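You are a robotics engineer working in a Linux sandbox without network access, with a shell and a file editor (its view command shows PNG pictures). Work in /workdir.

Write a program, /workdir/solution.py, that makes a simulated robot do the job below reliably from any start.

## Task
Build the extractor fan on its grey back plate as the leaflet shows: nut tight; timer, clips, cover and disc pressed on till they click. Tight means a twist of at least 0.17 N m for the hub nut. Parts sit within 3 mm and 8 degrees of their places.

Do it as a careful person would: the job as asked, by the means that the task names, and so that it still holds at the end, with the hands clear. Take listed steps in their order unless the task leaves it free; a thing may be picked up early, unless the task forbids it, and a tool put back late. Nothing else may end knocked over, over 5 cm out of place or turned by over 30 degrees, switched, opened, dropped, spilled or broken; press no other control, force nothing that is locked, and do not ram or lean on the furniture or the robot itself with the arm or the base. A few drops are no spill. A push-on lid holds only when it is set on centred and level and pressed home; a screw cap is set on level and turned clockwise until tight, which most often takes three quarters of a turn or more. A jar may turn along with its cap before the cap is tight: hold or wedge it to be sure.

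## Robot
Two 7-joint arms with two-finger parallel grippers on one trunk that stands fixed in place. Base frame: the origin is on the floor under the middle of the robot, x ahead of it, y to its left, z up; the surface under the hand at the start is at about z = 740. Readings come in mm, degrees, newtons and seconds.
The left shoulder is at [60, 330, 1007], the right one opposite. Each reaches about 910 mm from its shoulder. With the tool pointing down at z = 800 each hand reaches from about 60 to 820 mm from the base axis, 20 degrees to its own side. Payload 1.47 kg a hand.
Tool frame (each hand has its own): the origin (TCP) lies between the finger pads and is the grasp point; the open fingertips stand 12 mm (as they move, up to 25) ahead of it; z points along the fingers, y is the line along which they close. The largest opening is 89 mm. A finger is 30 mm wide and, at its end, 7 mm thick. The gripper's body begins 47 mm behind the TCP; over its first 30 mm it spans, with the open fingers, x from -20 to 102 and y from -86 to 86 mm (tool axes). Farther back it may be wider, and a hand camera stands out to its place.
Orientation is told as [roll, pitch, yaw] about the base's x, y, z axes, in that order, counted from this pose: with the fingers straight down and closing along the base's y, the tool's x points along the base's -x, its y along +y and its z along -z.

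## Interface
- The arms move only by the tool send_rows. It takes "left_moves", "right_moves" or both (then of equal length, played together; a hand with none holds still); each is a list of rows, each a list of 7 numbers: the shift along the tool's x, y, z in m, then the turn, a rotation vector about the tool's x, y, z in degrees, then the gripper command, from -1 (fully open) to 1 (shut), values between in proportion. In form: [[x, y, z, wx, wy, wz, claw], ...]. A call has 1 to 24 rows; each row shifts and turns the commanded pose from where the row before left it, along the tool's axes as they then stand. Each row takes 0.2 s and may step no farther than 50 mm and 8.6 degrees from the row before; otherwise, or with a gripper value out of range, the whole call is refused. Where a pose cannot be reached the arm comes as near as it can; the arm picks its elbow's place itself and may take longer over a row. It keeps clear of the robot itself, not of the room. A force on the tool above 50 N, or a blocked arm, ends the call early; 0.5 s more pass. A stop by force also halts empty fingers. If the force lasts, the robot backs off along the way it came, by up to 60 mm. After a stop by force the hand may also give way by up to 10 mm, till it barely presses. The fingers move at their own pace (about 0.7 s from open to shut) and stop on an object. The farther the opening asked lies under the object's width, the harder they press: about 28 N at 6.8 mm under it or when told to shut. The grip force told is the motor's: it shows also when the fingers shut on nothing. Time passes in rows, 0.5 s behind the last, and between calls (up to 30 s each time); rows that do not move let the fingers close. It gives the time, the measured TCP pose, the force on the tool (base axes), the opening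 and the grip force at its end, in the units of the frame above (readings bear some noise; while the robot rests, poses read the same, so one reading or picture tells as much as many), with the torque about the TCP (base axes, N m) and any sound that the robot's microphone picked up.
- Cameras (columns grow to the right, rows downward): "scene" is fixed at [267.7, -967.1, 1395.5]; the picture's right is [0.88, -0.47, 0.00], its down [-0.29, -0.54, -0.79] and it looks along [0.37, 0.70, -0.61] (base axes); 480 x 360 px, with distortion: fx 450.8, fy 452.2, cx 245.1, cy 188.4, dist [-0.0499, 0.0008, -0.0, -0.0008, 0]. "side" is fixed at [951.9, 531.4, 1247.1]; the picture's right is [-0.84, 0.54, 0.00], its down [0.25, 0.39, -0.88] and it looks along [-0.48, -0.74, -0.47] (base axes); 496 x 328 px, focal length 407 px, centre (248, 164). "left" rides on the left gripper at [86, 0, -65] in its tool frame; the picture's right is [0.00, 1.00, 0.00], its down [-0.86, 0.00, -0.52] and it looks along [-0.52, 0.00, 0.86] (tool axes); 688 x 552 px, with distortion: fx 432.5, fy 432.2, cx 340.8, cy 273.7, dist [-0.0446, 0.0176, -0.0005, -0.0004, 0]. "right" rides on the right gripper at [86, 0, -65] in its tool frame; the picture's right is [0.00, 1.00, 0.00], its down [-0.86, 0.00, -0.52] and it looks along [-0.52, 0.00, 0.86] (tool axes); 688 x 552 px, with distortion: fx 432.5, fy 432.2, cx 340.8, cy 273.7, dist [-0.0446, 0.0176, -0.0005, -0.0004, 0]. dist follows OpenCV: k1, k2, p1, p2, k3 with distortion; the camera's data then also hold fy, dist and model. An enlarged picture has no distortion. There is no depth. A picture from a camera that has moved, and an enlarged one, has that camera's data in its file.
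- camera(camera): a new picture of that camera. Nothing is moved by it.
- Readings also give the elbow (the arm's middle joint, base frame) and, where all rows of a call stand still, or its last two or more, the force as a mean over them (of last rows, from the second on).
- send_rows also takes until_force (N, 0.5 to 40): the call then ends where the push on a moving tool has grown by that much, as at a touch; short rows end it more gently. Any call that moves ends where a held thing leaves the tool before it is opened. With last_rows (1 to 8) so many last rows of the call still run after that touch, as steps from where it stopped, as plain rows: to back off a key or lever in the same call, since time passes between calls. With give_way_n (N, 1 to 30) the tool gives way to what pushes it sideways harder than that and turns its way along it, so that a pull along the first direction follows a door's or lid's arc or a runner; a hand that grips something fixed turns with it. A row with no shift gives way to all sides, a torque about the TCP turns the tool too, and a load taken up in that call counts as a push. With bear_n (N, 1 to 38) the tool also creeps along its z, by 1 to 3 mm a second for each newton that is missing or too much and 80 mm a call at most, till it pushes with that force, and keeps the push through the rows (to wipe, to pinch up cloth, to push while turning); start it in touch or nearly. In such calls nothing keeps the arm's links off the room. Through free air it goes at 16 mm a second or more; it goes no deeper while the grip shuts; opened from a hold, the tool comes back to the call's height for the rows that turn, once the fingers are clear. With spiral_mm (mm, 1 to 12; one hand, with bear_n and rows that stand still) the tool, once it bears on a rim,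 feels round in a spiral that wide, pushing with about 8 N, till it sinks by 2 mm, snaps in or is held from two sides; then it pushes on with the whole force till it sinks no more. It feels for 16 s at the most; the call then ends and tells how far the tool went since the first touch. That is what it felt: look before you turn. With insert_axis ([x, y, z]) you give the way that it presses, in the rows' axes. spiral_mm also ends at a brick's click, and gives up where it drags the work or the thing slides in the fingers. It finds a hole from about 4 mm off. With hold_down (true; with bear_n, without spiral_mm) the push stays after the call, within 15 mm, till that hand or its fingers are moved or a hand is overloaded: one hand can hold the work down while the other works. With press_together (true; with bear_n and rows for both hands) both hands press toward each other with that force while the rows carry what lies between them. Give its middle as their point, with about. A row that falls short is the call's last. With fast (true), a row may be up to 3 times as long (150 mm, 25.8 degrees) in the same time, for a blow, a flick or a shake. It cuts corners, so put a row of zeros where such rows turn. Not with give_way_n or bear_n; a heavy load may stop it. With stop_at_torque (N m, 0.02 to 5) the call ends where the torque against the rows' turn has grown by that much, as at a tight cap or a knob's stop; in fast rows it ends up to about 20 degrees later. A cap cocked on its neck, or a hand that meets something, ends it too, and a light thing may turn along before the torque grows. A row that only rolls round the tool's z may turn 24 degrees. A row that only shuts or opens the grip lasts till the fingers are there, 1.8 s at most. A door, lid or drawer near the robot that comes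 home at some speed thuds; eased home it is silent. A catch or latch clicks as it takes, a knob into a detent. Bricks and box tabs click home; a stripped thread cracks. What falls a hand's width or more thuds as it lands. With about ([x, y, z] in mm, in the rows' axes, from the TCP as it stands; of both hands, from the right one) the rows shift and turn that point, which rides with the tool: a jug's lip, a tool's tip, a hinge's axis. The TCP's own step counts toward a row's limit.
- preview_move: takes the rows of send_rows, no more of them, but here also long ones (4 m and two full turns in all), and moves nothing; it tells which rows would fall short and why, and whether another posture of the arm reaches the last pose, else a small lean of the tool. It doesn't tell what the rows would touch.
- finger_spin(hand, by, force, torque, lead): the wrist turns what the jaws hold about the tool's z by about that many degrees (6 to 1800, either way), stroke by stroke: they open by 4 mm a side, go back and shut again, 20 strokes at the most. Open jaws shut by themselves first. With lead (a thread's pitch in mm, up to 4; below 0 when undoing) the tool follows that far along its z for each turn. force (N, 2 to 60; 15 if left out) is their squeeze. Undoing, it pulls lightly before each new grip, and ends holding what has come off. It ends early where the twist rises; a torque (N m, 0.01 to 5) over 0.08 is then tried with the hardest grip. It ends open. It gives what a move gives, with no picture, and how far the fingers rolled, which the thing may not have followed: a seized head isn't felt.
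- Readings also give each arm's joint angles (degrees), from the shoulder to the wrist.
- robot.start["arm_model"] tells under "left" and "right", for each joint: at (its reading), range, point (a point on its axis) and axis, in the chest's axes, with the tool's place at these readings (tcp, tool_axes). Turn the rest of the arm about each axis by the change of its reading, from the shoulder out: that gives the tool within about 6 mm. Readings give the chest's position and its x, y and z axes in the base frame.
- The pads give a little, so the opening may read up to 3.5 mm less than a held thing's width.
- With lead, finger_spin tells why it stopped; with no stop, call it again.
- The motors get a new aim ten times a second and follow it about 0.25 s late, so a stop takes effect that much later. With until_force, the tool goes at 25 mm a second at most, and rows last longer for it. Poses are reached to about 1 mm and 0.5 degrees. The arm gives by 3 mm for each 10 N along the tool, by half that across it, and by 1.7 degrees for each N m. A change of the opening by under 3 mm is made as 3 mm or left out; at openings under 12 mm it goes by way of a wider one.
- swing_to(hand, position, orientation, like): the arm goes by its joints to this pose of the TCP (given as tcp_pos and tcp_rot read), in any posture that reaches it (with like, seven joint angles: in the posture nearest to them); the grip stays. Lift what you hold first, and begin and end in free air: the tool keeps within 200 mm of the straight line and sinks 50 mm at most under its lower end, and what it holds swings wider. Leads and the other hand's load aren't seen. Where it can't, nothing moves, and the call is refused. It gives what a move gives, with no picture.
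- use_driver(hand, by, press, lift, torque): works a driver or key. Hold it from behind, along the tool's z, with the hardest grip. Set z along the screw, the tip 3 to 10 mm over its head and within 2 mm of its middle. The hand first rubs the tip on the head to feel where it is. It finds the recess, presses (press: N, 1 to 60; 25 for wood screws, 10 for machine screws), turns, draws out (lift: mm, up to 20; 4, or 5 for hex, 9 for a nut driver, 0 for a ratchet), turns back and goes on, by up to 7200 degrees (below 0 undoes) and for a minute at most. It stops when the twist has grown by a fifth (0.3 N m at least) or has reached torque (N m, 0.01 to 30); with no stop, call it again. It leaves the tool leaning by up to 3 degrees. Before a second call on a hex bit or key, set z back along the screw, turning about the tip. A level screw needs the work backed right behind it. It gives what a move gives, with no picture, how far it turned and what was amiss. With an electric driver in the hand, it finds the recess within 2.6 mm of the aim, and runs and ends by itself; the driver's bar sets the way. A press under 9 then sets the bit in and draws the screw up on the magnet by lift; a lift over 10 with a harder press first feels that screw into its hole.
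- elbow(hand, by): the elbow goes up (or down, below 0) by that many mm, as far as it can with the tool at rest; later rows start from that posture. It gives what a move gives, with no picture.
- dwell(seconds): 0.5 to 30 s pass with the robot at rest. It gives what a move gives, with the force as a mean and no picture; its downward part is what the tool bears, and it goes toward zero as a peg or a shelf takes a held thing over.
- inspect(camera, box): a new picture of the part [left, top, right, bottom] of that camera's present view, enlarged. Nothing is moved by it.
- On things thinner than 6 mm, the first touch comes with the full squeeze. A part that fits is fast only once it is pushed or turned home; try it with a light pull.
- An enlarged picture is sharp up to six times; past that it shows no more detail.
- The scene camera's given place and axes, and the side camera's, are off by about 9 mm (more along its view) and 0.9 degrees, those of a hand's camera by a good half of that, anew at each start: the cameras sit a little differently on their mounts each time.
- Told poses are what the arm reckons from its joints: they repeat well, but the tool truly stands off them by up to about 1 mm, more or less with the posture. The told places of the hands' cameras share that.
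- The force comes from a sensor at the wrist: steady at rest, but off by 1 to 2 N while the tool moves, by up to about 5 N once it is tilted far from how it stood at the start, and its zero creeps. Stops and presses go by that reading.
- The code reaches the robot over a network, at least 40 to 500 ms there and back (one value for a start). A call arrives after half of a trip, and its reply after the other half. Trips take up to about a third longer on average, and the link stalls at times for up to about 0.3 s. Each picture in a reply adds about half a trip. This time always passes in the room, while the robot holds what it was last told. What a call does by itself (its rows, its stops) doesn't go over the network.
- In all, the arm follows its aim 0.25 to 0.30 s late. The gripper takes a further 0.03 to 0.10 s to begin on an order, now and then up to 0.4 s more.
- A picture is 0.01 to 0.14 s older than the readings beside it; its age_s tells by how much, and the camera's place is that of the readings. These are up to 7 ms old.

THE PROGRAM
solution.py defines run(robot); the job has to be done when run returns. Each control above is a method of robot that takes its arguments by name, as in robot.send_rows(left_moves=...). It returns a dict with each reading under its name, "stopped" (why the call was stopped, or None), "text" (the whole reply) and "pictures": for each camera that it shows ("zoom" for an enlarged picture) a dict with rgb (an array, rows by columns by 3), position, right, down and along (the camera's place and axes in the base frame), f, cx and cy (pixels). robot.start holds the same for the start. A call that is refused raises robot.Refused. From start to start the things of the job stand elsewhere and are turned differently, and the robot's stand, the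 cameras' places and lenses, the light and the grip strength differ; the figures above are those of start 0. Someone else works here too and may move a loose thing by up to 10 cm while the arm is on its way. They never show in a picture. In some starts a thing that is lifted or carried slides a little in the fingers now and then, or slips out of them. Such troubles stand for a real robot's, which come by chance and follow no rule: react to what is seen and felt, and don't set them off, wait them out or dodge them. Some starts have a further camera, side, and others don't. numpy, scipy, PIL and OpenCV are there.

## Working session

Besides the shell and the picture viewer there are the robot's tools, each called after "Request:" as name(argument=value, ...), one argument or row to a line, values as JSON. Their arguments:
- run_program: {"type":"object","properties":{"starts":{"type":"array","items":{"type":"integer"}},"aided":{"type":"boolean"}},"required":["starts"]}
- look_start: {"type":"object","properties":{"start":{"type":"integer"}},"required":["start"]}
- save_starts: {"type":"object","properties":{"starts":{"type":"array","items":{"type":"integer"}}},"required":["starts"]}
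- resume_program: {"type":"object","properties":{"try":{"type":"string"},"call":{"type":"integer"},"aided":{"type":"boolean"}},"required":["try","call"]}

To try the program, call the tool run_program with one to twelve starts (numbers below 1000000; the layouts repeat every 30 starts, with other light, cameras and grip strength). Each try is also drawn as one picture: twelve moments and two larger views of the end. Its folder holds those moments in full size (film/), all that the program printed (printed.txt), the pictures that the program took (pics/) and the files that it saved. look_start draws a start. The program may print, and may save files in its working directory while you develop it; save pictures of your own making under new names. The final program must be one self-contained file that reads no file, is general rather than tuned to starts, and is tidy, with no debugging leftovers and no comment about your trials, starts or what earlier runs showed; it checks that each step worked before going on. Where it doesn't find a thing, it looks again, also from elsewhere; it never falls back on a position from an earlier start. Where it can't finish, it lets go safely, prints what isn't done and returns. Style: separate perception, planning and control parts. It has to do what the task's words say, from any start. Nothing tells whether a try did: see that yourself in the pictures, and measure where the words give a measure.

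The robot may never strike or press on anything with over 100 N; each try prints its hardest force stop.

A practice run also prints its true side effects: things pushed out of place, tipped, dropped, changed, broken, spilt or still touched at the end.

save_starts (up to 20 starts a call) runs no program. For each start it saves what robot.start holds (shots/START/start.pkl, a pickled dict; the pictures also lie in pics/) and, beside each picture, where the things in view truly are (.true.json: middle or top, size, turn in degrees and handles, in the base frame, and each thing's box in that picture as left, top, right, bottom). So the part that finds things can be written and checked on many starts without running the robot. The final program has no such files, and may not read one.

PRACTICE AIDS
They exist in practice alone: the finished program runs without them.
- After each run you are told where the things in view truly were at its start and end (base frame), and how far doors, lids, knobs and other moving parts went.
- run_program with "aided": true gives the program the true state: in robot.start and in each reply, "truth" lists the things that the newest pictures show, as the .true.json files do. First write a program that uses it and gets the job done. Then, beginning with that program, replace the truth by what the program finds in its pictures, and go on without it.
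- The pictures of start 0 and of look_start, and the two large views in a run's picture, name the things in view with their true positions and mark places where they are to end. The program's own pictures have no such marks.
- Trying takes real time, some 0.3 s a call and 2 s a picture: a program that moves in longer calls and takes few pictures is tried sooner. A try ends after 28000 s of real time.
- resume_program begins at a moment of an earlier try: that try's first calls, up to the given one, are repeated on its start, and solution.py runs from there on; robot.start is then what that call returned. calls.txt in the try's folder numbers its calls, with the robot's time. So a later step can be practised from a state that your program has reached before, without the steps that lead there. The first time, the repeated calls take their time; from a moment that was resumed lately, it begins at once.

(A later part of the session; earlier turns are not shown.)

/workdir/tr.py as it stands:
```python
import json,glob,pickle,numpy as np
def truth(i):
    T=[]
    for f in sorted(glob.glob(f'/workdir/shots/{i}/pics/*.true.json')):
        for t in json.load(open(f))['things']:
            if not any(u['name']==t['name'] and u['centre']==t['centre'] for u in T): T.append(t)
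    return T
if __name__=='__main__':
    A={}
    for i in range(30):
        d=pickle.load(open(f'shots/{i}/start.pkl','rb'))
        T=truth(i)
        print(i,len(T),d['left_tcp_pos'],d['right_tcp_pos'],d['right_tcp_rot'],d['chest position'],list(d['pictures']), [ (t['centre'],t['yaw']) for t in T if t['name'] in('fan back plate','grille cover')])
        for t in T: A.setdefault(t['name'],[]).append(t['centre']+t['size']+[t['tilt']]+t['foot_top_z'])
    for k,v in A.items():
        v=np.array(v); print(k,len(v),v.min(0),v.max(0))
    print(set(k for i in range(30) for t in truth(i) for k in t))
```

View /workdir/runs/003_start0/film.png

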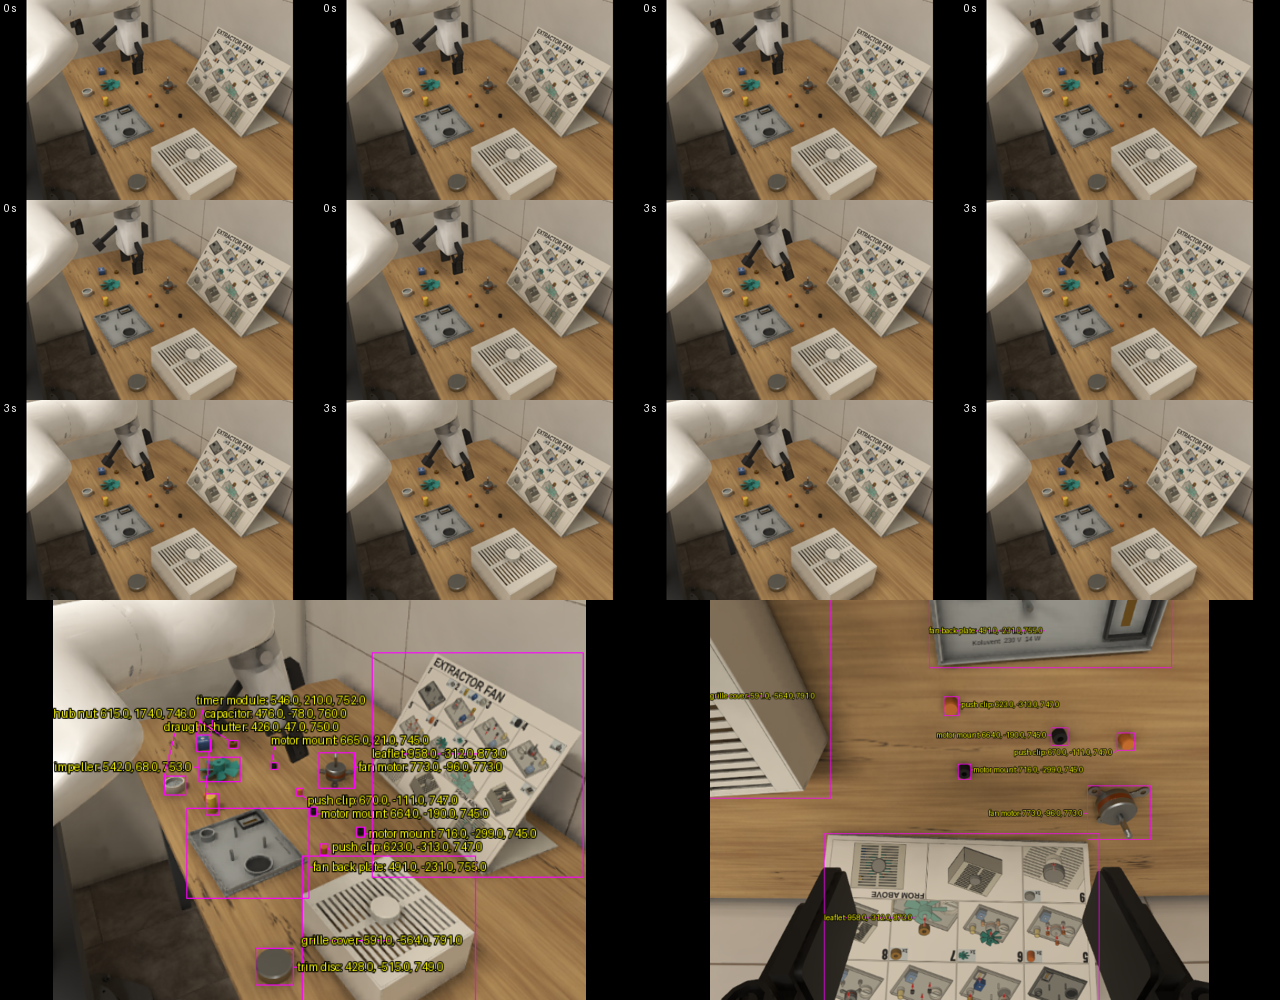

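```bash
cd /workdir; cat > /workdir/solution.py <<'E'
import numpy as np, cv2
def run(robot):
    r=robot.swing_to(hand="right",position=[680,-300,1040],orientation=[0,-35,0])
    print(r['text'])
    r=robot.camera(camera="right")
    p=r['pictures']['right']
    cv2.imwrite('full.png',p['rgb'][::-1,::-1,::-1])
    def proj(P):
        d=np.array(P)-p['position']; z=d@p['along']
        return np.array([d@p['right']/z*p['f']+p['cx'],d@p['down']/z*p['f']+p['cy']])
    k=0
    for y0 in (60,170,280):
      for x0 in (90,250,410):
        r=robot.inspect(camera="right", box=[x0,y0,x0+180,y0+144])
        cv2.imwrite(f'z{k}.png',r['pictures']['zoom']['rgb'][::-1,::-1,::-1]); k+=1
E
```

```text
(no output)
```

Request:
run_program(
  starts=[0],
)

```text
start 0: the program ran to its end; ended at 5 s after 11 calls; force stops 0; side effects: none; picture: runs/004_start0/film.png
truly, at the start (base frame, mm): fan back plate middle [491.0, -231.0, 755.0], turned 94.0 degrees; motor mount middle [716.0, -299.0, 745.0], turned -142.0 degrees; motor mount middle [664.0, -190.0, 745.0], turned 135.0 degrees; motor mount middle [665.0, 21.0, 745.0], turned 61.0 degrees; fan motor middle [773.0, -96.0, 773.0], turned -123.0 degrees; impeller middle [542.0, 68.0, 753.0], turned -51.0 degrees; draught shutter middle [426.0, 47.0, 750.0], turned 63.0 degrees; capacitor middle [476.0, -78.0, 760.0], turned -160.0 degrees; push clip middle [670.0, -111.0, 747.0], turned 72.0 degrees; push clip middle [478.0, -29.0, 747.0], turned -42.0 degrees; push clip middle [623.0, -313.0, 747.0], turned -12.0 degrees; hub nut middle [615.0, 174.0, 746.0], turned 121.0 degrees; timer module middle [546.0, 210.0, 752.0], turned -12.0 degrees; grille cover middle [591.0, -564.0, 791.0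], turned -86.0 degrees; trim disc middle [428.0, -515.0, 749.0], turned -66.0 degrees
truly, at the end (base frame, mm): fan back plate middle [491.0, -231.0, 755.0], turned 94.0 degrees; motor mount middle [716.0, -299.0, 745.0], turned -142.0 degrees; motor mount middle [664.0, -190.0, 745.0], turned 135.0 degrees; motor mount middle [665.0, 21.0, 745.0], turned 61.0 degrees; fan motor middle [773.0, -96.0, 773.0], turned -123.0 degrees; impeller middle [542.0, 68.0, 753.0], turned -51.0 degrees; draught shutter middle [426.0, 47.0, 750.0], turned 63.0 degrees; capacitor middle [476.0, -78.0, 760.0], turned -160.0 degrees; push clip middle [670.0, -111.0, 747.0], turned 72.0 degrees; push clip middle [478.0, -29.0, 747.0], turned -42.0 degrees; push clip middle [623.0, -313.0, 747.0], turned -12.0 degrees; hub nut middle [615.0, 174.0, 746.0], turned 121.0 degrees; timer module middle [546.0, 210.0, 752.0], turned -12.0 degrees; grille cover middle [591.0, -564.0, 791.0], turned -86.0 degrees; trim disc middle [428.0, -515.0, 749.0], turned -66.0 degrees; leaflet middle [958.0, -312.0, 873.0], turned -94.0 degrees
time: 1.6
left_tcp_pos: [449.0, 112.0, 1030.9]
left_tcp_rot: [0.0, 0.0, 0.1]
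left_force: [0.1, -0.1, 0.1]
left_wrist_torque: [0.02, 0.02, 0.0]
left_finger_gap: 88.8
left_grip_force: 0.1
left_joint angles: [32.0, -6.4, -2.6, 113.4, -0.3, 72.9, -150.4]
left_elbow: [78.2, 321.8, 1304.0]
right_tcp_pos: [680.1, -300.8, 1040.0]
right_tcp_rot: [-0.1, -34.7, 0.0]
right_force: [0.0, -0.2, -0.1]
right_wrist_torque: [0.01, 0.0, 0.0]
right_finger_gap: 88.8
right_grip_force: 0.0
right_joint angles: [-70.1, 46.9, 94.7, 107.3, -71.5, 54.9, -134.9]
right_elbow: [180.9, -510.9, 1210.1]
chest position: [-0.1, 0.0, 1007.2]
chest axes: [[1.0, 0.0, 0.0], [0.0, 1.0, 0.0], [0.0, 0.0, 1.0]]
```

```bash
cd /workdir; ls runs/004_start0
```

```text
calls.txt
film
film.png
full.png
pics
printed.txt
solution.py
z0.png
z1.png
z2.png
z3.png
z4.png
z5.png
z6.png
z7.png
z8.png
```

View /workdir/runs/004_start0/full.png

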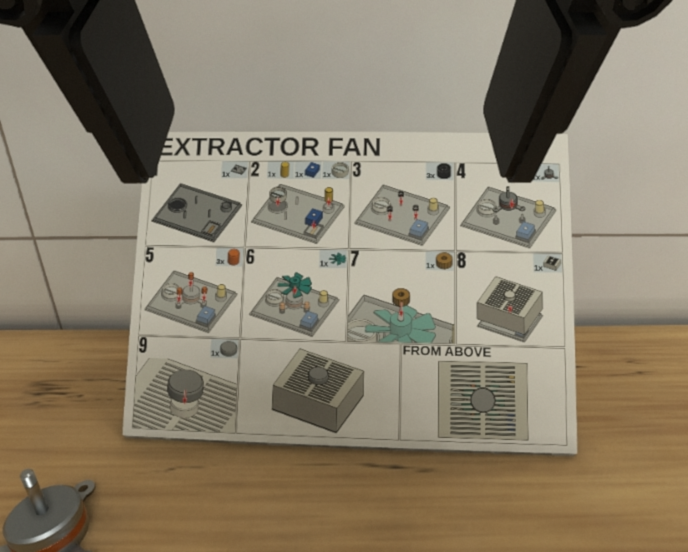

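```bash
cd /workdir; cat > /workdir/solution.py <<'E'
import numpy as np, cv2
def run(robot):
    r=robot.swing_to(hand="right",position=[680,-300,1040],orientation=[0,-35,0])
    k=0
    for (x,y) in [(197,204),(299,204),(402,204),(510,204),(190,293),(295,293),(402,295),(512,297),(182,385),(318,390),(485,393)]:
        x=688-x;y=552-y
        r=robot.inspect(camera="right", box=[x-62,y-50,x+62,y+50])
        cv2.imwrite(f'z{k}.png',r['pictures']['zoom']['rgb'][::-1,::-1,::-1]); k+=1
E
```

```text
(no output)
```

Request:
run_program(
  starts=[0],
)

```text
start 0: the program ran to its end; ended at 6 s after 12 calls; force stops 0; side effects: none; picture: runs/005_start0/film.png
truly, at the start (base frame, mm): fan back plate middle [491.0, -231.0, 755.0], turned 94.0 degrees; motor mount middle [716.0, -299.0, 745.0], turned -142.0 degrees; motor mount middle [664.0, -190.0, 745.0], turned 135.0 degrees; motor mount middle [665.0, 21.0, 745.0], turned 61.0 degrees; fan motor middle [773.0, -96.0, 773.0], turned -123.0 degrees; impeller middle [542.0, 68.0, 753.0], turned -51.0 degrees; draught shutter middle [426.0, 47.0, 750.0], turned 63.0 degrees; capacitor middle [476.0, -78.0, 760.0], turned -160.0 degrees; push clip middle [670.0, -111.0, 747.0], turned 72.0 degrees; push clip middle [478.0, -29.0, 747.0], turned -42.0 degrees; push clip middle [623.0, -313.0, 747.0], turned -12.0 degrees; hub nut middle [615.0, 174.0, 746.0], turned 121.0 degrees; timer module middle [546.0, 210.0, 752.0], turned -12.0 degrees; grille cover middle [591.0, -564.0, 791.0], turned -86.0 degrees; trim disc middle [428.0, -515.0, 749.0], turned -66.0 degrees
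truly, at the end (base frame, mm): fan back plate middle [491.0, -231.0, 755.0], turned 94.0 degrees; motor mount middle [716.0, -299.0, 745.0], turned -142.0 degrees; motor mount middle [664.0, -190.0, 745.0], turned 135.0 degrees; motor mount middle [665.0, 21.0, 745.0], turned 61.0 degrees; fan motor middle [773.0, -96.0, 773.0], turned -123.0 degrees; impeller middle [542.0, 68.0, 753.0], turned -51.0 degrees; draught shutter middle [426.0, 47.0, 750.0], turned 63.0 degrees; capacitor middle [476.0, -78.0, 760.0], turned -160.0 degrees; push clip middle [670.0, -111.0, 747.0], turned 72.0 degrees; push clip middle [478.0, -29.0, 747.0], turned -42.0 degrees; push clip middle [623.0, -313.0, 747.0], turned -12.0 degrees; hub nut middle [615.0, 174.0, 746.0], turned 121.0 degrees; timer module middle [546.0, 210.0, 752.0], turned -12.0 degrees; grille cover middle [591.0, -564.0, 791.0], turned -86.0 degrees; trim disc middle [428.0, -515.0, 749.0], turned -66.0 degrees; leaflet middle [958.0, -312.0, 873.0], turned -94.0 degrees
```

```bash
cd /workdir; cat > mont.py <<'E'
import sys,cv2,numpy as np
def mont(fs,out,cols=3,scale=1.0):
    ims=[cv2.imread(f) if isinstance(f,str) else f for f in fs]
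    ims=[cv2.resize(i,None,fx=scale,fy=scale,interpolation=cv2.INTER_AREA if scale<1 else cv2.INTER_CUBIC) for i in ims]
    h=max(i.shape[0] for i in ims); w=max(i.shape[1] for i in ims)
    rows=(len(ims)+cols-1)//cols
    W=np.zeros((rows*h,cols*w,3),np.uint8)
    for k,i in enumerate(ims):
        W[(k//cols)*h:(k//cols)*h+i.shape[0],(k%cols)*w:(k%cols)*w+i.shape[1]]=i
        if isinstance(fs[k],str): cv2.putText(W,fs[k].split('/')[-1][:-4],((k%cols)*w+3,(k//cols)*h+14),0,0.5,(0,255,255),1)
    cv2.imwrite(out,W)
if __name__=='__main__':
    mont(sys.argv[3:],'/workdir/pics/m.png',int(sys.argv[1]),float(sys.argv[2]))
E
python3 mont.py 3 1 runs/005_start0/z{0,1,2,3,4,5}.png; cp pics/m.png pics/m1.png;  python3 mont.py 3 1 runs/005_start0/z{6,7,8,9,10}.png
```

```text
(no output)
```

View /workdir/pics/m1.png

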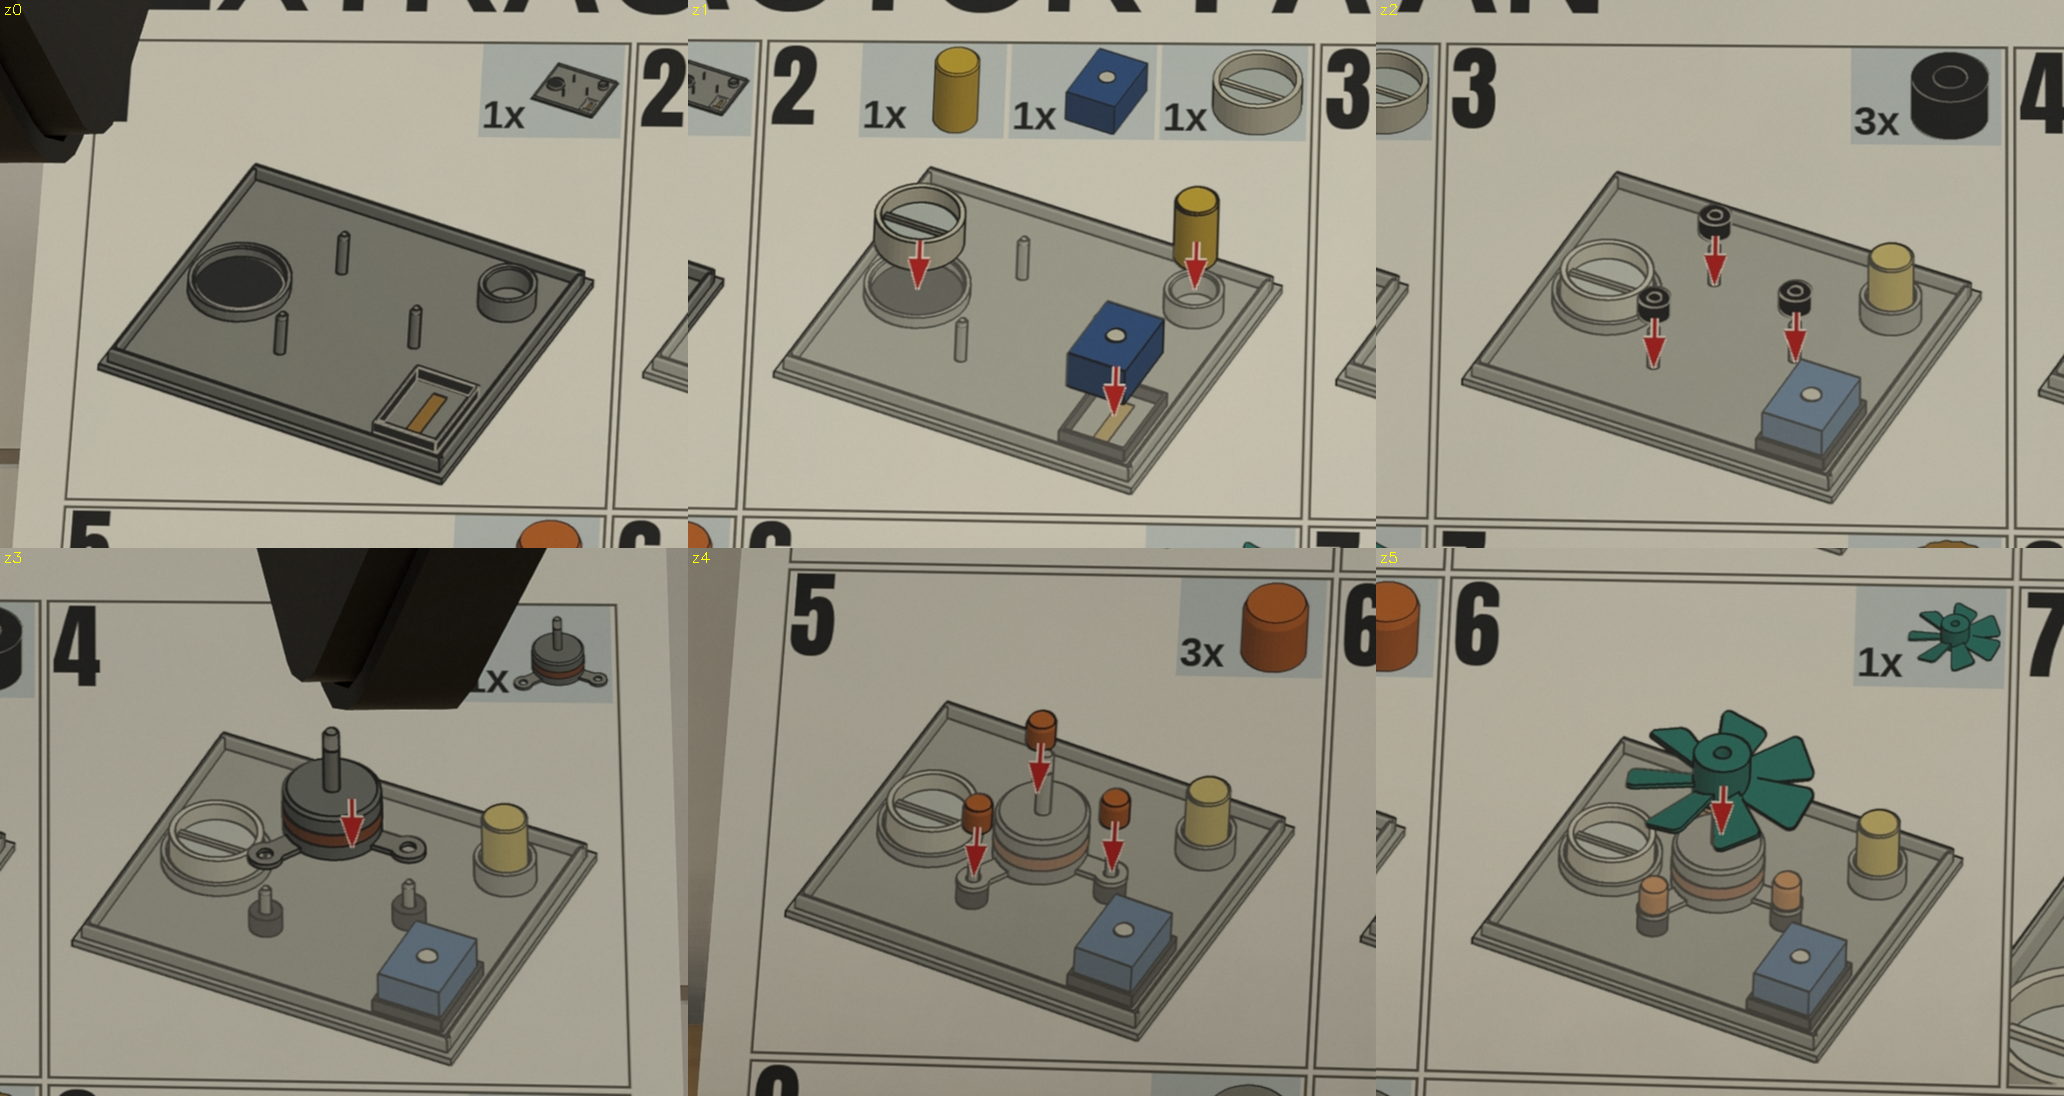

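View /workdir/pics/m.png

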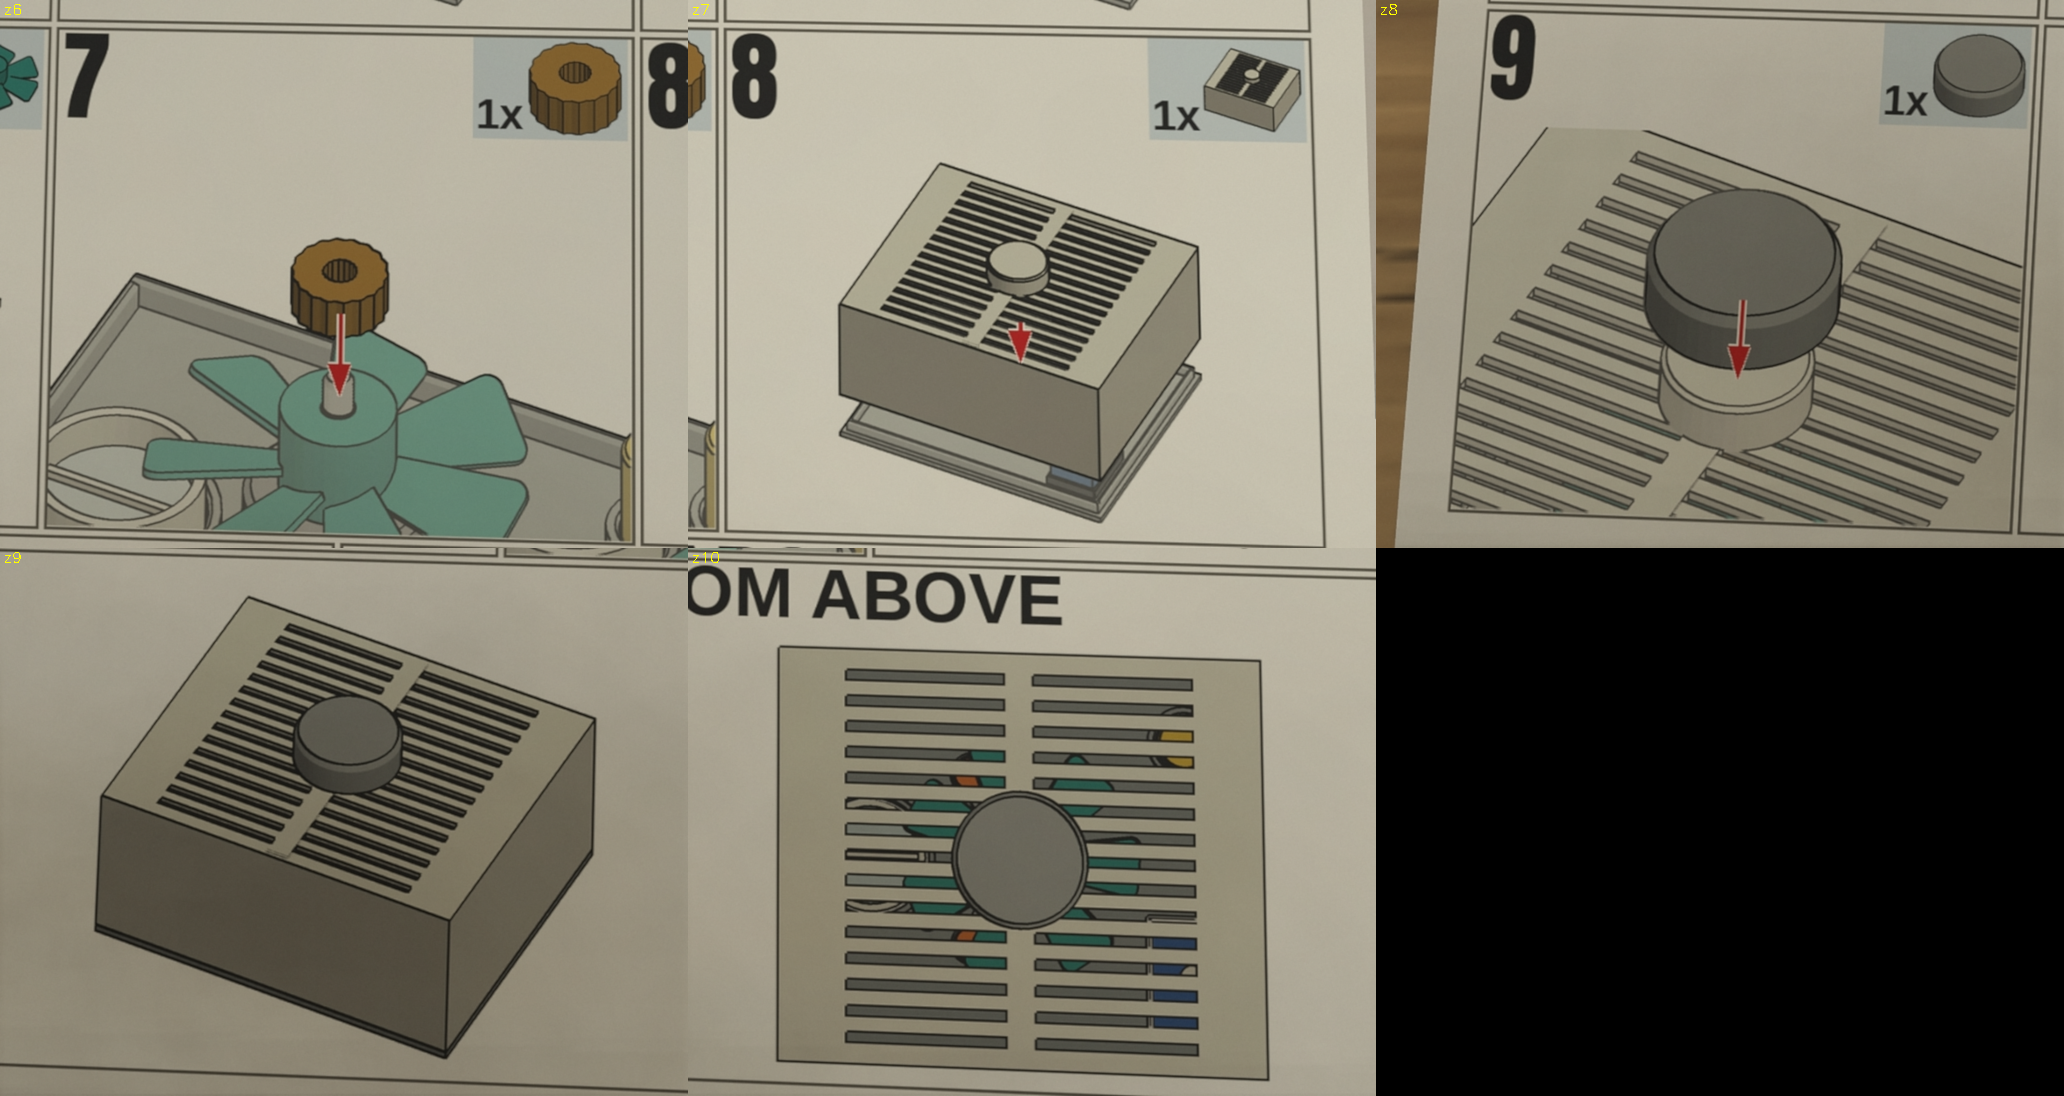

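```bash
cd /workdir; python3 - <<'E'
from tr import *
for i in range(30):
    T=truth(i); s=''
    for t in T:
        c=np.array(t['centre'][:2]); dr=np.linalg.norm(c-[60,-330]); dl=np.linalg.norm(c-[60,330])
        if t['name']=='leaflet': continue
        if t['name']=='fan back plate' or dr>660: s+=f" {t['name'].split()[-1][:5]}({dr:.0f},{dl:.0f})"
    print(i,s)
E
cat > /workdir/solution.py <<'E'
import numpy as np, cv2, pickle
from scipy.spatial.transform import Rotation as Rot
R0=np.diag([-1.,1,-1])
CAM=np.array([86.,0,-65]); AL=np.array([-0.516,0,0.8566])
def run(robot):
    print(robot.start['truth'])
    T={}
    for t in robot.start['truth'] if isinstance(robot.start['truth'],list) else []: T.setdefault(t['name'],t)
    r=robot.send_rows(right_moves=[[0,0,0.01,0,0,0,-1]])
    print(r.keys(), r['text'], list(r['pictures']))
    r=robot.preview_move(right_moves=[[0,0,0.1,0,0,170,-1],[-0.5,0,0,0,0,0,-1]])
    print(r)
    r=robot.preview_move(right_moves=[[0,0,0.1,0,0,-170,-1]])
    print(r)
    P=np.array([491,-231,745.])
    out=[]
    for (pitch,yaw,d) in [(31,0,300),(0,0,280),(0,60,280),(0,120,280),(0,180,280),(0,-60,280),(0,-120,280),(-25,0,280),(-25,90,280),(-25,-90,280)]:
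        R=Rot.from_euler('xyz',[0,pitch,yaw],degrees=True).as_matrix()@R0
        p=P-R@(CAM+AL*d)
        try:
            r=robot.swing_to(hand='right',position=list(p),orientation=[0,pitch,yaw])
        except robot.Refused as e:
            print('refused',pitch,yaw,e); continue
        print(pitch,yaw,p.round(),r['time'],r['right_tcp_pos'],r['right_tcp_rot'],r['right_joint angles'])
        robot.dwell(seconds=0.5)
        c=robot.inspect(camera='right',box=[100,80,580,466])
        out.append((r,c))
    pickle.dump(out,open('plate.pkl','wb'))
E
```

```text
0  plate(442,707) mount(699,679) motor(750,831) nut(750,577) modul(726,501)
1  plate(326,605)
2  plate(423,679) mount(703,559) mount(708,451) impel(773,425) modul(778,603)
3  plate(512,778) impel(722,656) capac(702,415)
4  plate(433,739) mount(743,383) clip(734,635)
5  plate(317,656) impel(666,473)
6  plate(400,696) capac(661,563)
7  plate(499,790) modul(689,399)
8  plate(401,627) impel(753,542) clip(701,382)
9  plate(516,687) mount(736,452) motor(739,599) nut(673,422)
10  plate(345,592) mount(729,705) impel(803,639) shutt(732,480) modul(687,509)
11  plate(442,728) capac(661,708) clip(758,648)
12  plate(475,733) mount(722,435) motor(676,630) capac(711,300) clip(731,593)
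13  plate(307,634) motor(662,645) impel(745,572) shutt(721,307)
14  plate(373,737) impel(690,550)
15  plate(400,668) impel(702,341)
16  plate(412,641) mount(706,402) nut(732,515) modul(746,312)
17  plate(381,601) impel(782,478) capac(733,371)
18  plate(537,730) mount(831,688) impel(696,463) capac(680,334) clip(821,628) clip(707,288)
19  plate(343,630) motor(674,660) impel(776,563) nut(751,428) modul(690,295)
20  plate(494,680) motor(668,563) impel(845,621) shutt(749,426) clip(803,340)
21  plate(562,791) mount(777,425) mount(727,459) impel(758,652) clip(739,515) nut(825,571)
22  plate(418,622) motor(701,618) impel(728,474) shutt(837,713)
23  plate(408,722) impel(662,616) capac(699,507) nut(746,577)
24  plate(315,680) impel(705,569) capac(670,342)
25  plate(464,796)
26  plate(424,638) motor(666,592) capac(702,405)
27  plate(598,757) mount(785,726) mount(731,812) impel(869,567) shutt(722,405) capac(775,654) clip(834,815) clip(725,735) clip(683,479) modul(671,641) disc(720,951)
28  plate(408,790) motor(687,704)
29  plate(543,842) impel(748,729) capac(735,491) modul(679,551)
```

Request:
run_program(
  starts=[0],
  aided=true,
)

```text
start 0: the program ran to its end; ended at 45 s after 33 calls; force stops 0; side effects: none; picture: runs/006_start0/film.png
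truly, at the start (base frame, mm): fan back plate middle [491.0, -231.0, 755.0], turned 94.0 degrees; motor mount middle [716.0, -299.0, 745.0], turned -142.0 degrees; motor mount middle [664.0, -190.0, 745.0], turned 135.0 degrees; motor mount middle [665.0, 21.0, 745.0], turned 61.0 degrees; fan motor middle [773.0, -96.0, 773.0], turned -123.0 degrees; impeller middle [542.0, 68.0, 753.0], turned -51.0 degrees; draught shutter middle [426.0, 47.0, 750.0], turned 63.0 degrees; capacitor middle [476.0, -78.0, 760.0], turned -160.0 degrees; push clip middle [670.0, -111.0, 747.0], turned 72.0 degrees; push clip middle [478.0, -29.0, 747.0], turned -42.0 degrees; push clip middle [623.0, -313.0, 747.0], turned -12.0 degrees; hub nut middle [615.0, 174.0, 746.0], turned 121.0 degrees; timer module middle [546.0, 210.0, 752.0], turned -12.0 degrees; grille cover middle [591.0, -564.0, 791.0], turned -86.0 degrees; trim disc middle [428.0, -515.0, 749.0], turned -66.0 degrees
truly, at the end (base frame, mm): fan back plate middle [491.0, -231.0, 755.0], turned 94.0 degrees; motor mount middle [716.0, -299.0, 745.0], turned -142.0 degrees; motor mount middle [664.0, -190.0, 745.0], turned 135.0 degrees; motor mount middle [665.0, 21.0, 745.0], turned 61.0 degrees; fan motor middle [773.0, -96.0, 773.0], turned -123.0 degrees; impeller middle [542.0, 68.0, 753.0], turned -51.0 degrees; draught shutter middle [426.0, 47.0, 750.0], turned 63.0 degrees; capacitor middle [476.0, -78.0, 760.0], turned -160.0 degrees; push clip middle [670.0, -111.0, 747.0], turned 72.0 degrees; push clip middle [478.0, -29.0, 747.0], turned -42.0 degrees; push clip middle [623.0, -313.0, 747.0], turned -12.0 degrees; hub nut middle [615.0, 174.0, 746.0], turned 121.0 degrees; timer module middle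 [546.0, 210.0, 752.0], turned -12.0 degrees; grille cover middle [591.0, -564.0, 791.0], turned -86.0 degrees; trim disc middle [428.0, -515.0, 749.0], turned -66.0 degrees
'foot_top_z': [740.0, 767.0]}, {'name': 'draught shutter', 'centre': [426.0, 47.0, 750.0], 'size': [46.0, 46.0, 20.0], 'yaw': 63.0, 'tilt': 0, 'foot_top_z': [740.0, 760.0]}, {'name': 'capacitor', 'centre': [476.0, -78.0, 760.0], 'size': [22.0, 21.0, 40.0], 'yaw': -160.0, 'tilt': 0, 'foot_top_z': [740.0, 780.0]}, {'name': 'push clip', 'centre': [670.0, -111.0, 747.0], 'size': [15.0, 15.0, 14.0], 'yaw': 72.0, 'tilt': 0, 'foot_top_z': [740.0, 754.0]}, {'name': 'push clip', 'centre': [478.0, -29.0, 747.0], 'size': [15.0, 15.0, 14.0], 'yaw': -42.0, 'tilt': 0, 'foot_top_z': [740.0, 754.0]}, {'name': 'push clip', 'centre': [623.0, -313.0, 747.0], 'size': [15.0, 15.0, 14.0], 'yaw': -12.0, 'tilt': 0, 'foot_top_z': [740.0, 754.0]}, {'name': 'hub nut', 'centre': [615.0, 174.0, 746.0], 'size': [25.0, 24.0, 12.0], 'yaw': 121.0, 'tilt': 0, 'foot_top_z': [740.0, 752.0]}, {'name': 'timer module', 'centre': [546.0, 210.0, 752.0], 'size': [32.0, 44.0, 24.0], 'yaw': -12.0, 'tilt': 0, 'foot_top_z': [740.0, 764.0]}, {'name': 'grille cover', 'centre': [591.0, -564.0, 791.0], 'size': [200.0, 170.0, 102.0], 'yaw': -86.0, 'tilt': 0, 'foot_top_z': [740.0, 842.0]}, {'name': 'trim disc', 'centre': [428.0, -515.0, 749.0], 'size': [56.0, 56.0, 18.0], 'yaw': -66.0, 'tilt': 0, 'foot_top_z': [740.0, 758.0]}], 'pictures': {}}
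31 0 [ 531. -231.  945.] 3.1 [530.8, -230.7, 945.0] [-0.1, 31.2, -0.1] [-33.0, 49.8, 68.3, 77.5, -28.4, 108.2, -145.0]
0 0 [ 433. -231.  920.] 6.8 [432.3, -230.8, 920.3] [0.0, -0.2, -0.1] [-70.6, 76.7, 112.4, 132.4, -65.2, 96.7, -114.1]
0 60 [ 462. -282.  920.] 13.3 [462.1, -281.2, 919.7] [-0.1, 0.1, 59.7] [-83.2, -56.8, 73.3, 130.2, 54.3, 80.1, 85.0]
0 120 [ 520. -282.  920.] 17.0 [520.1, -281.5, 919.8] [-0.1, -0.1, 120.2] [-34.6, 2.2, 40.9, 123.1, -1.7, 55.2, 67.1]
0 180 [ 549. -231.  920.] 20.6 [550.1, -230.7, 919.7] [-0.3, -0.2, -179.9] [-3.0, 8.8, 15.0, 114.6, -2.3, 57.0, 13.0]
0 -60 [ 462. -180.  920.] 25.4 [461.7, -180.4, 920.0] [0.0, -0.2, -59.9] [20.3, -4.5, 0.2, 130.2, -0.2, 54.4, -99.5]
0 -120 [ 520. -180.  920.] 29.1 [521.0, -180.5, 919.5] [0.1, 0.0, -120.1] [18.7, 5.6, -0.7, 118.4, 0.0, 55.9, -41.9]
-25 0 [ 364. -231.  879.] 33.0 [363.1, -231.0, 878.0] [0.1, -25.1, 0.3] [53.4, -45.0, -39.6, 169.9, -63.0, 38.3, -114.5]
-25 90 [ 491. -358.  879.] 39.0 [491.6, -358.0, 879.0] [0.2, -25.1, 90.1] [-0.1, 4.8, -14.8, 127.9, 30.2, 58.4, 56.5]
-25 -90 [ 491. -104.  879.] 43.4 [490.9, -103.7, 878.2] [-0.1, -25.1, -89.7] [16.9, 21.4, 22.3, 105.7, -28.5, 73.5, -38.4]
```

```bash
cd /workdir; cut -c1-900 runs/006_start0/printed.txt | sed -n 2,26p; ls runs/006_start0/pics | head -30; python3 mont.py 3 0.95 $(ls runs/006_start0/pics/*zoom.png | sed -n '1p;2p;4p;8p;9p;10p')
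```

```text
dict_keys(['stopped', 'text', 'time', 'left_tcp_pos', 'left_tcp_rot', 'left_force', 'left_wrist_torque', 'left_finger_gap', 'left_grip_force', 'left_joint angles', 'left_elbow', 'right_tcp_pos', 'right_tcp_rot', 'right_force', 'right_wrist_torque', 'right_finger_gap', 'right_grip_force', 'right_joint angles', 'right_elbow', "right joints allow a turn about the tool's z of", 'chest position', 'chest axes', 'truth', 'pictures']) time: 0.9
left_tcp_pos: [448.9, 112.1, 1030.9]
left_tcp_rot: [0.0, 0.0, 0.1]
left_force: [0.0, 0.0, 0.0]
left_wrist_torque: [0.0, -0.01, 0.0]
left_finger_gap: 88.8
left_grip_force: 0.1
left_joint angles: [32.0, -6.4, -2.6, 113.4, -0.3, 73.0, -150.4]
left_elbow: [78.2, 321.8, 1304.0]
right_tcp_pos: [525.7, -295.9, 1018.7]
right_tcp_rot: [-0.2, -0.1, 0.3]
right_force: [0.2, 0.3, 0.1]
right_wrist_torque: [-0.04, 0.03, 0.0]
right_finger_gap: 88.8
right_grip_force: 0.1
right_joint angles: [-74.4, 47.5, 105.6, 107.4, -45.4, 89.3, -141.4]
right_elbow: [164.0, -515.0, 1215.0]
right joints allow a turn about the tool's z of: [340.0, -40.0]
chest position: [-0.1, 0.0, 1007.2]
chest axes: [[1.0, 0.0, 0.0], [0.0, 1.0, 0.0], [0.0, 0.0, 1.0]] []
{'stopped': None, 'text': "right hand would fall short: row 2 (row 2: the arm would meet the robot's body; short by 150.0 mm and 0.0 degrees; no clear posture reaches the last pose from here)", 'right hand would fall short': "row 2 (row 2: the arm would meet the robot's body; short by 150.0 mm and 0.0 degrees; no clear posture reaches the last pose from here)", 'truth': [{'name': 'fan back plate', 'centre': [491.0, -231.0, 755.0], 'size': [200.0, 170.0, 30.0], 'yaw': 94.0, 'tilt': 0, 'foot_top_z': [740.0, 770.0]}, {'name': 'motor mount', 'centre': [716.0, -299.0, 745.0], 'size': [16.0, 16.0, 11.0], 'yaw': -142.0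, 'tilt': 0, 'foot_top_z': [740.0, 751.0]}, {'name': 'motor mount', 'centre': [664.0, -190.0, 745.0], 'size': [16.0, 16.0, 11.0], 'yaw': 135.0, 'tilt': 0, 'foot_top_z': [740.0, 751.0]}, {'name': 'motor mount', 'centre': [665.0, 21.0, 745.0], 'size': [16.0, 16.0, 11.0], 'yaw': 61.0
{'stopped': None, 'text': 'right hand would fall short: row 1 (row 1: joint 7 at its end (1 is at the shoulder); short by 69.0 mm and 117.0 degrees; another posture of the arm reaches the last pose)', 'right hand would fall short': 'row 1 (row 1: joint 7 at its end (1 is at the shoulder); short by 69.0 mm and 117.0 degrees; another posture of the arm reaches the last pose)', 'truth': [{'name': 'fan back plate', 'centre': [491.0, -231.0, 755.0], 'size': [200.0, 170.0, 30.0], 'yaw': 94.0, 'tilt': 0, 'foot_top_z': [740.0, 770.0]}, {'name': 'motor mount', 'centre': [716.0, -299.0, 745.0], 'size': [16.0, 16.0, 11.0], 'yaw': -142.0, 'tilt': 0, 'foot_top_z': [740.0, 751.0]}, {'name': 'motor mount', 'centre': [664.0, -190.0, 745.0], 'size': [16.0, 16.0, 11.0], 'yaw': 135.0, 'tilt': 0, 'foot_top_z': [740.0, 751.0]}, {'name': 'motor mount', 'centre': [665.0, 21.0, 745.0], 'size': [16.0, 16.0, 11.0
31 0 [ 531. -231.  945.] 3.1 [530.8, -230.7, 945.0] [-0.1, 31.2, -0.1] [-33.0, 49.8, 68.3, 77.5, -28.4, 108.2, -145.0]
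0 0 [ 433. -231.  920.] 6.8 [432.3, -230.8, 920.3] [0.0, -0.2, -0.1] [-70.6, 76.7, 112.4, 132.4, -65.2, 96.7, -114.1]
0 60 [ 462. -282.  920.] 13.3 [462.1, -281.2, 919.7] [-0.1, 0.1, 59.7] [-83.2, -56.8, 73.3, 130.2, 54.3, 80.1, 85.0]
000_left.json
000_left.png
000_right.json
000_right.png
000_scene.json
000_scene.png
000_side.json
000_side.png
006_zoom.json
006_zoom.png
010_zoom.json
010_zoom.png
014_zoom.json
014_zoom.png
017_zoom.json
017_zoom.png
021_zoom.json
021_zoom.png
025_zoom.json
025_zoom.png
028_zoom.json
028_zoom.png
032_zoom.json
032_zoom.png
036_zoom.json
036_zoom.png
040_zoom.json
040_zoom.png
```

View /workdir/pics/m.png

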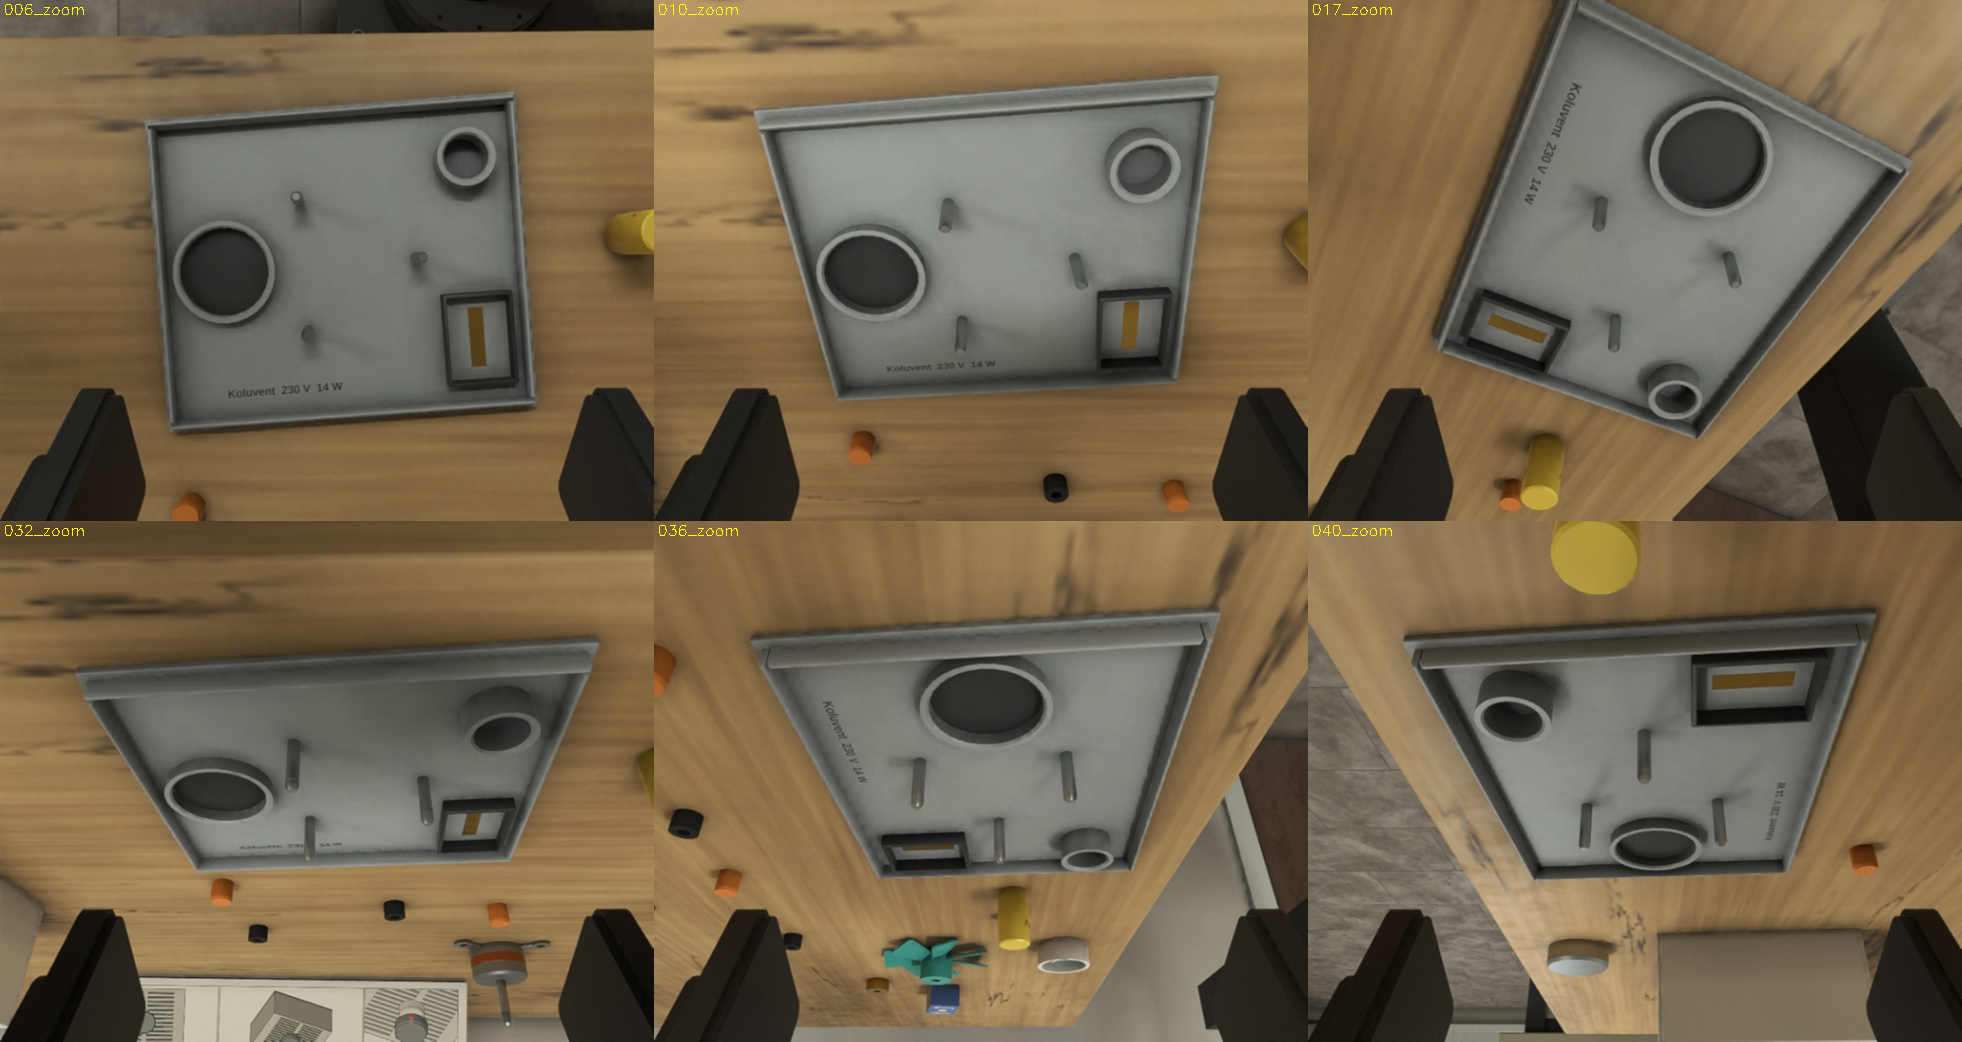

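```bash
cd /workdir; cat > /workdir/solution.py <<'E'
import numpy as np, cv2, pickle
from scipy.spatial.transform import Rotation as Rot
R0=np.diag([-1.,1,-1])
CAM=np.array([86.,0,-65]); AL=np.array([-0.516,0,0.8566])
def run(robot):
    out=[]
    def view(hand,name,P,size,pitch,yaw,d):
        P=np.array(P,float)
        R=Rot.from_euler('xyz',[0,pitch,yaw],degrees=True).as_matrix()@R0
        p=P-R@(CAM+AL*d)
        try:
            r=robot.swing_to(hand=hand,position=[p[0],p[1],max(p[2],960)],orientation=[0,pitch,yaw])
            r=robot.swing_to(hand=hand,position=list(p),orientation=[0,pitch,yaw],like=r[hand+'_joint angles'])
        except robot.Refused as e:
            print('refused',name,pitch,yaw,e); return
        robot.dwell(seconds=0.5)
        h=max(46,size/d*432*0.75+12); w=h*688/552
        c=robot.inspect(camera=hand,box=[int(341-w),int(274-h),int(341+w),int(274+h)])
        cv2.imwrite(f'{name}_{pitch}_{yaw}.png',c['pictures']['zoom']['rgb'][:,:,::-1])
        out.append((name,hand,pitch,yaw,r,c))
        robot.swing_to(hand=hand,position=[p[0],p[1],max(p[2],960)],orientation=[0,pitch,yaw],like=r[hand+'_joint angles'])
    for name,P,s in [('timer',[546,210,752],50),('nut',[615,174,746],25),('imp',[542,68,753],90),('shutter',[426,47,750],46),('cap',[476,-78,760],40)]:
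        for pitch,yaw in [(31,-90),(0,-90),(-30,-90),(-30,-160)]:
            view('left',name,P,s,pitch,yaw,200)
    robot.swing_to(hand='left',position=[400,350,1030],orientation=[0,0,0])
    for name,P,s in [('clip',[623,-313,747],15),('mount',[664,-190,745],15),('motor',[773,-96,773],75),('disc',[428,-515,749],56),('boss',[591,-564,835],56)]:
        for pitch,yaw in [(31,20),(0,60),(-30,20),(-30,70)]:
            if name=='disc' and pitch<0: yaw=-yaw-10
            view('right',name,P,s,pitch,yaw,200)
    for pitch,yaw in [(31,0),(0,-60),(0,90),(0,-150),(-25,-30)]:
        view('right','cover',[591,-564,800],220,pitch,yaw,340)
    pickle.dump(out,open('parts.pkl','wb'))
E
```

```text
(no output)
```

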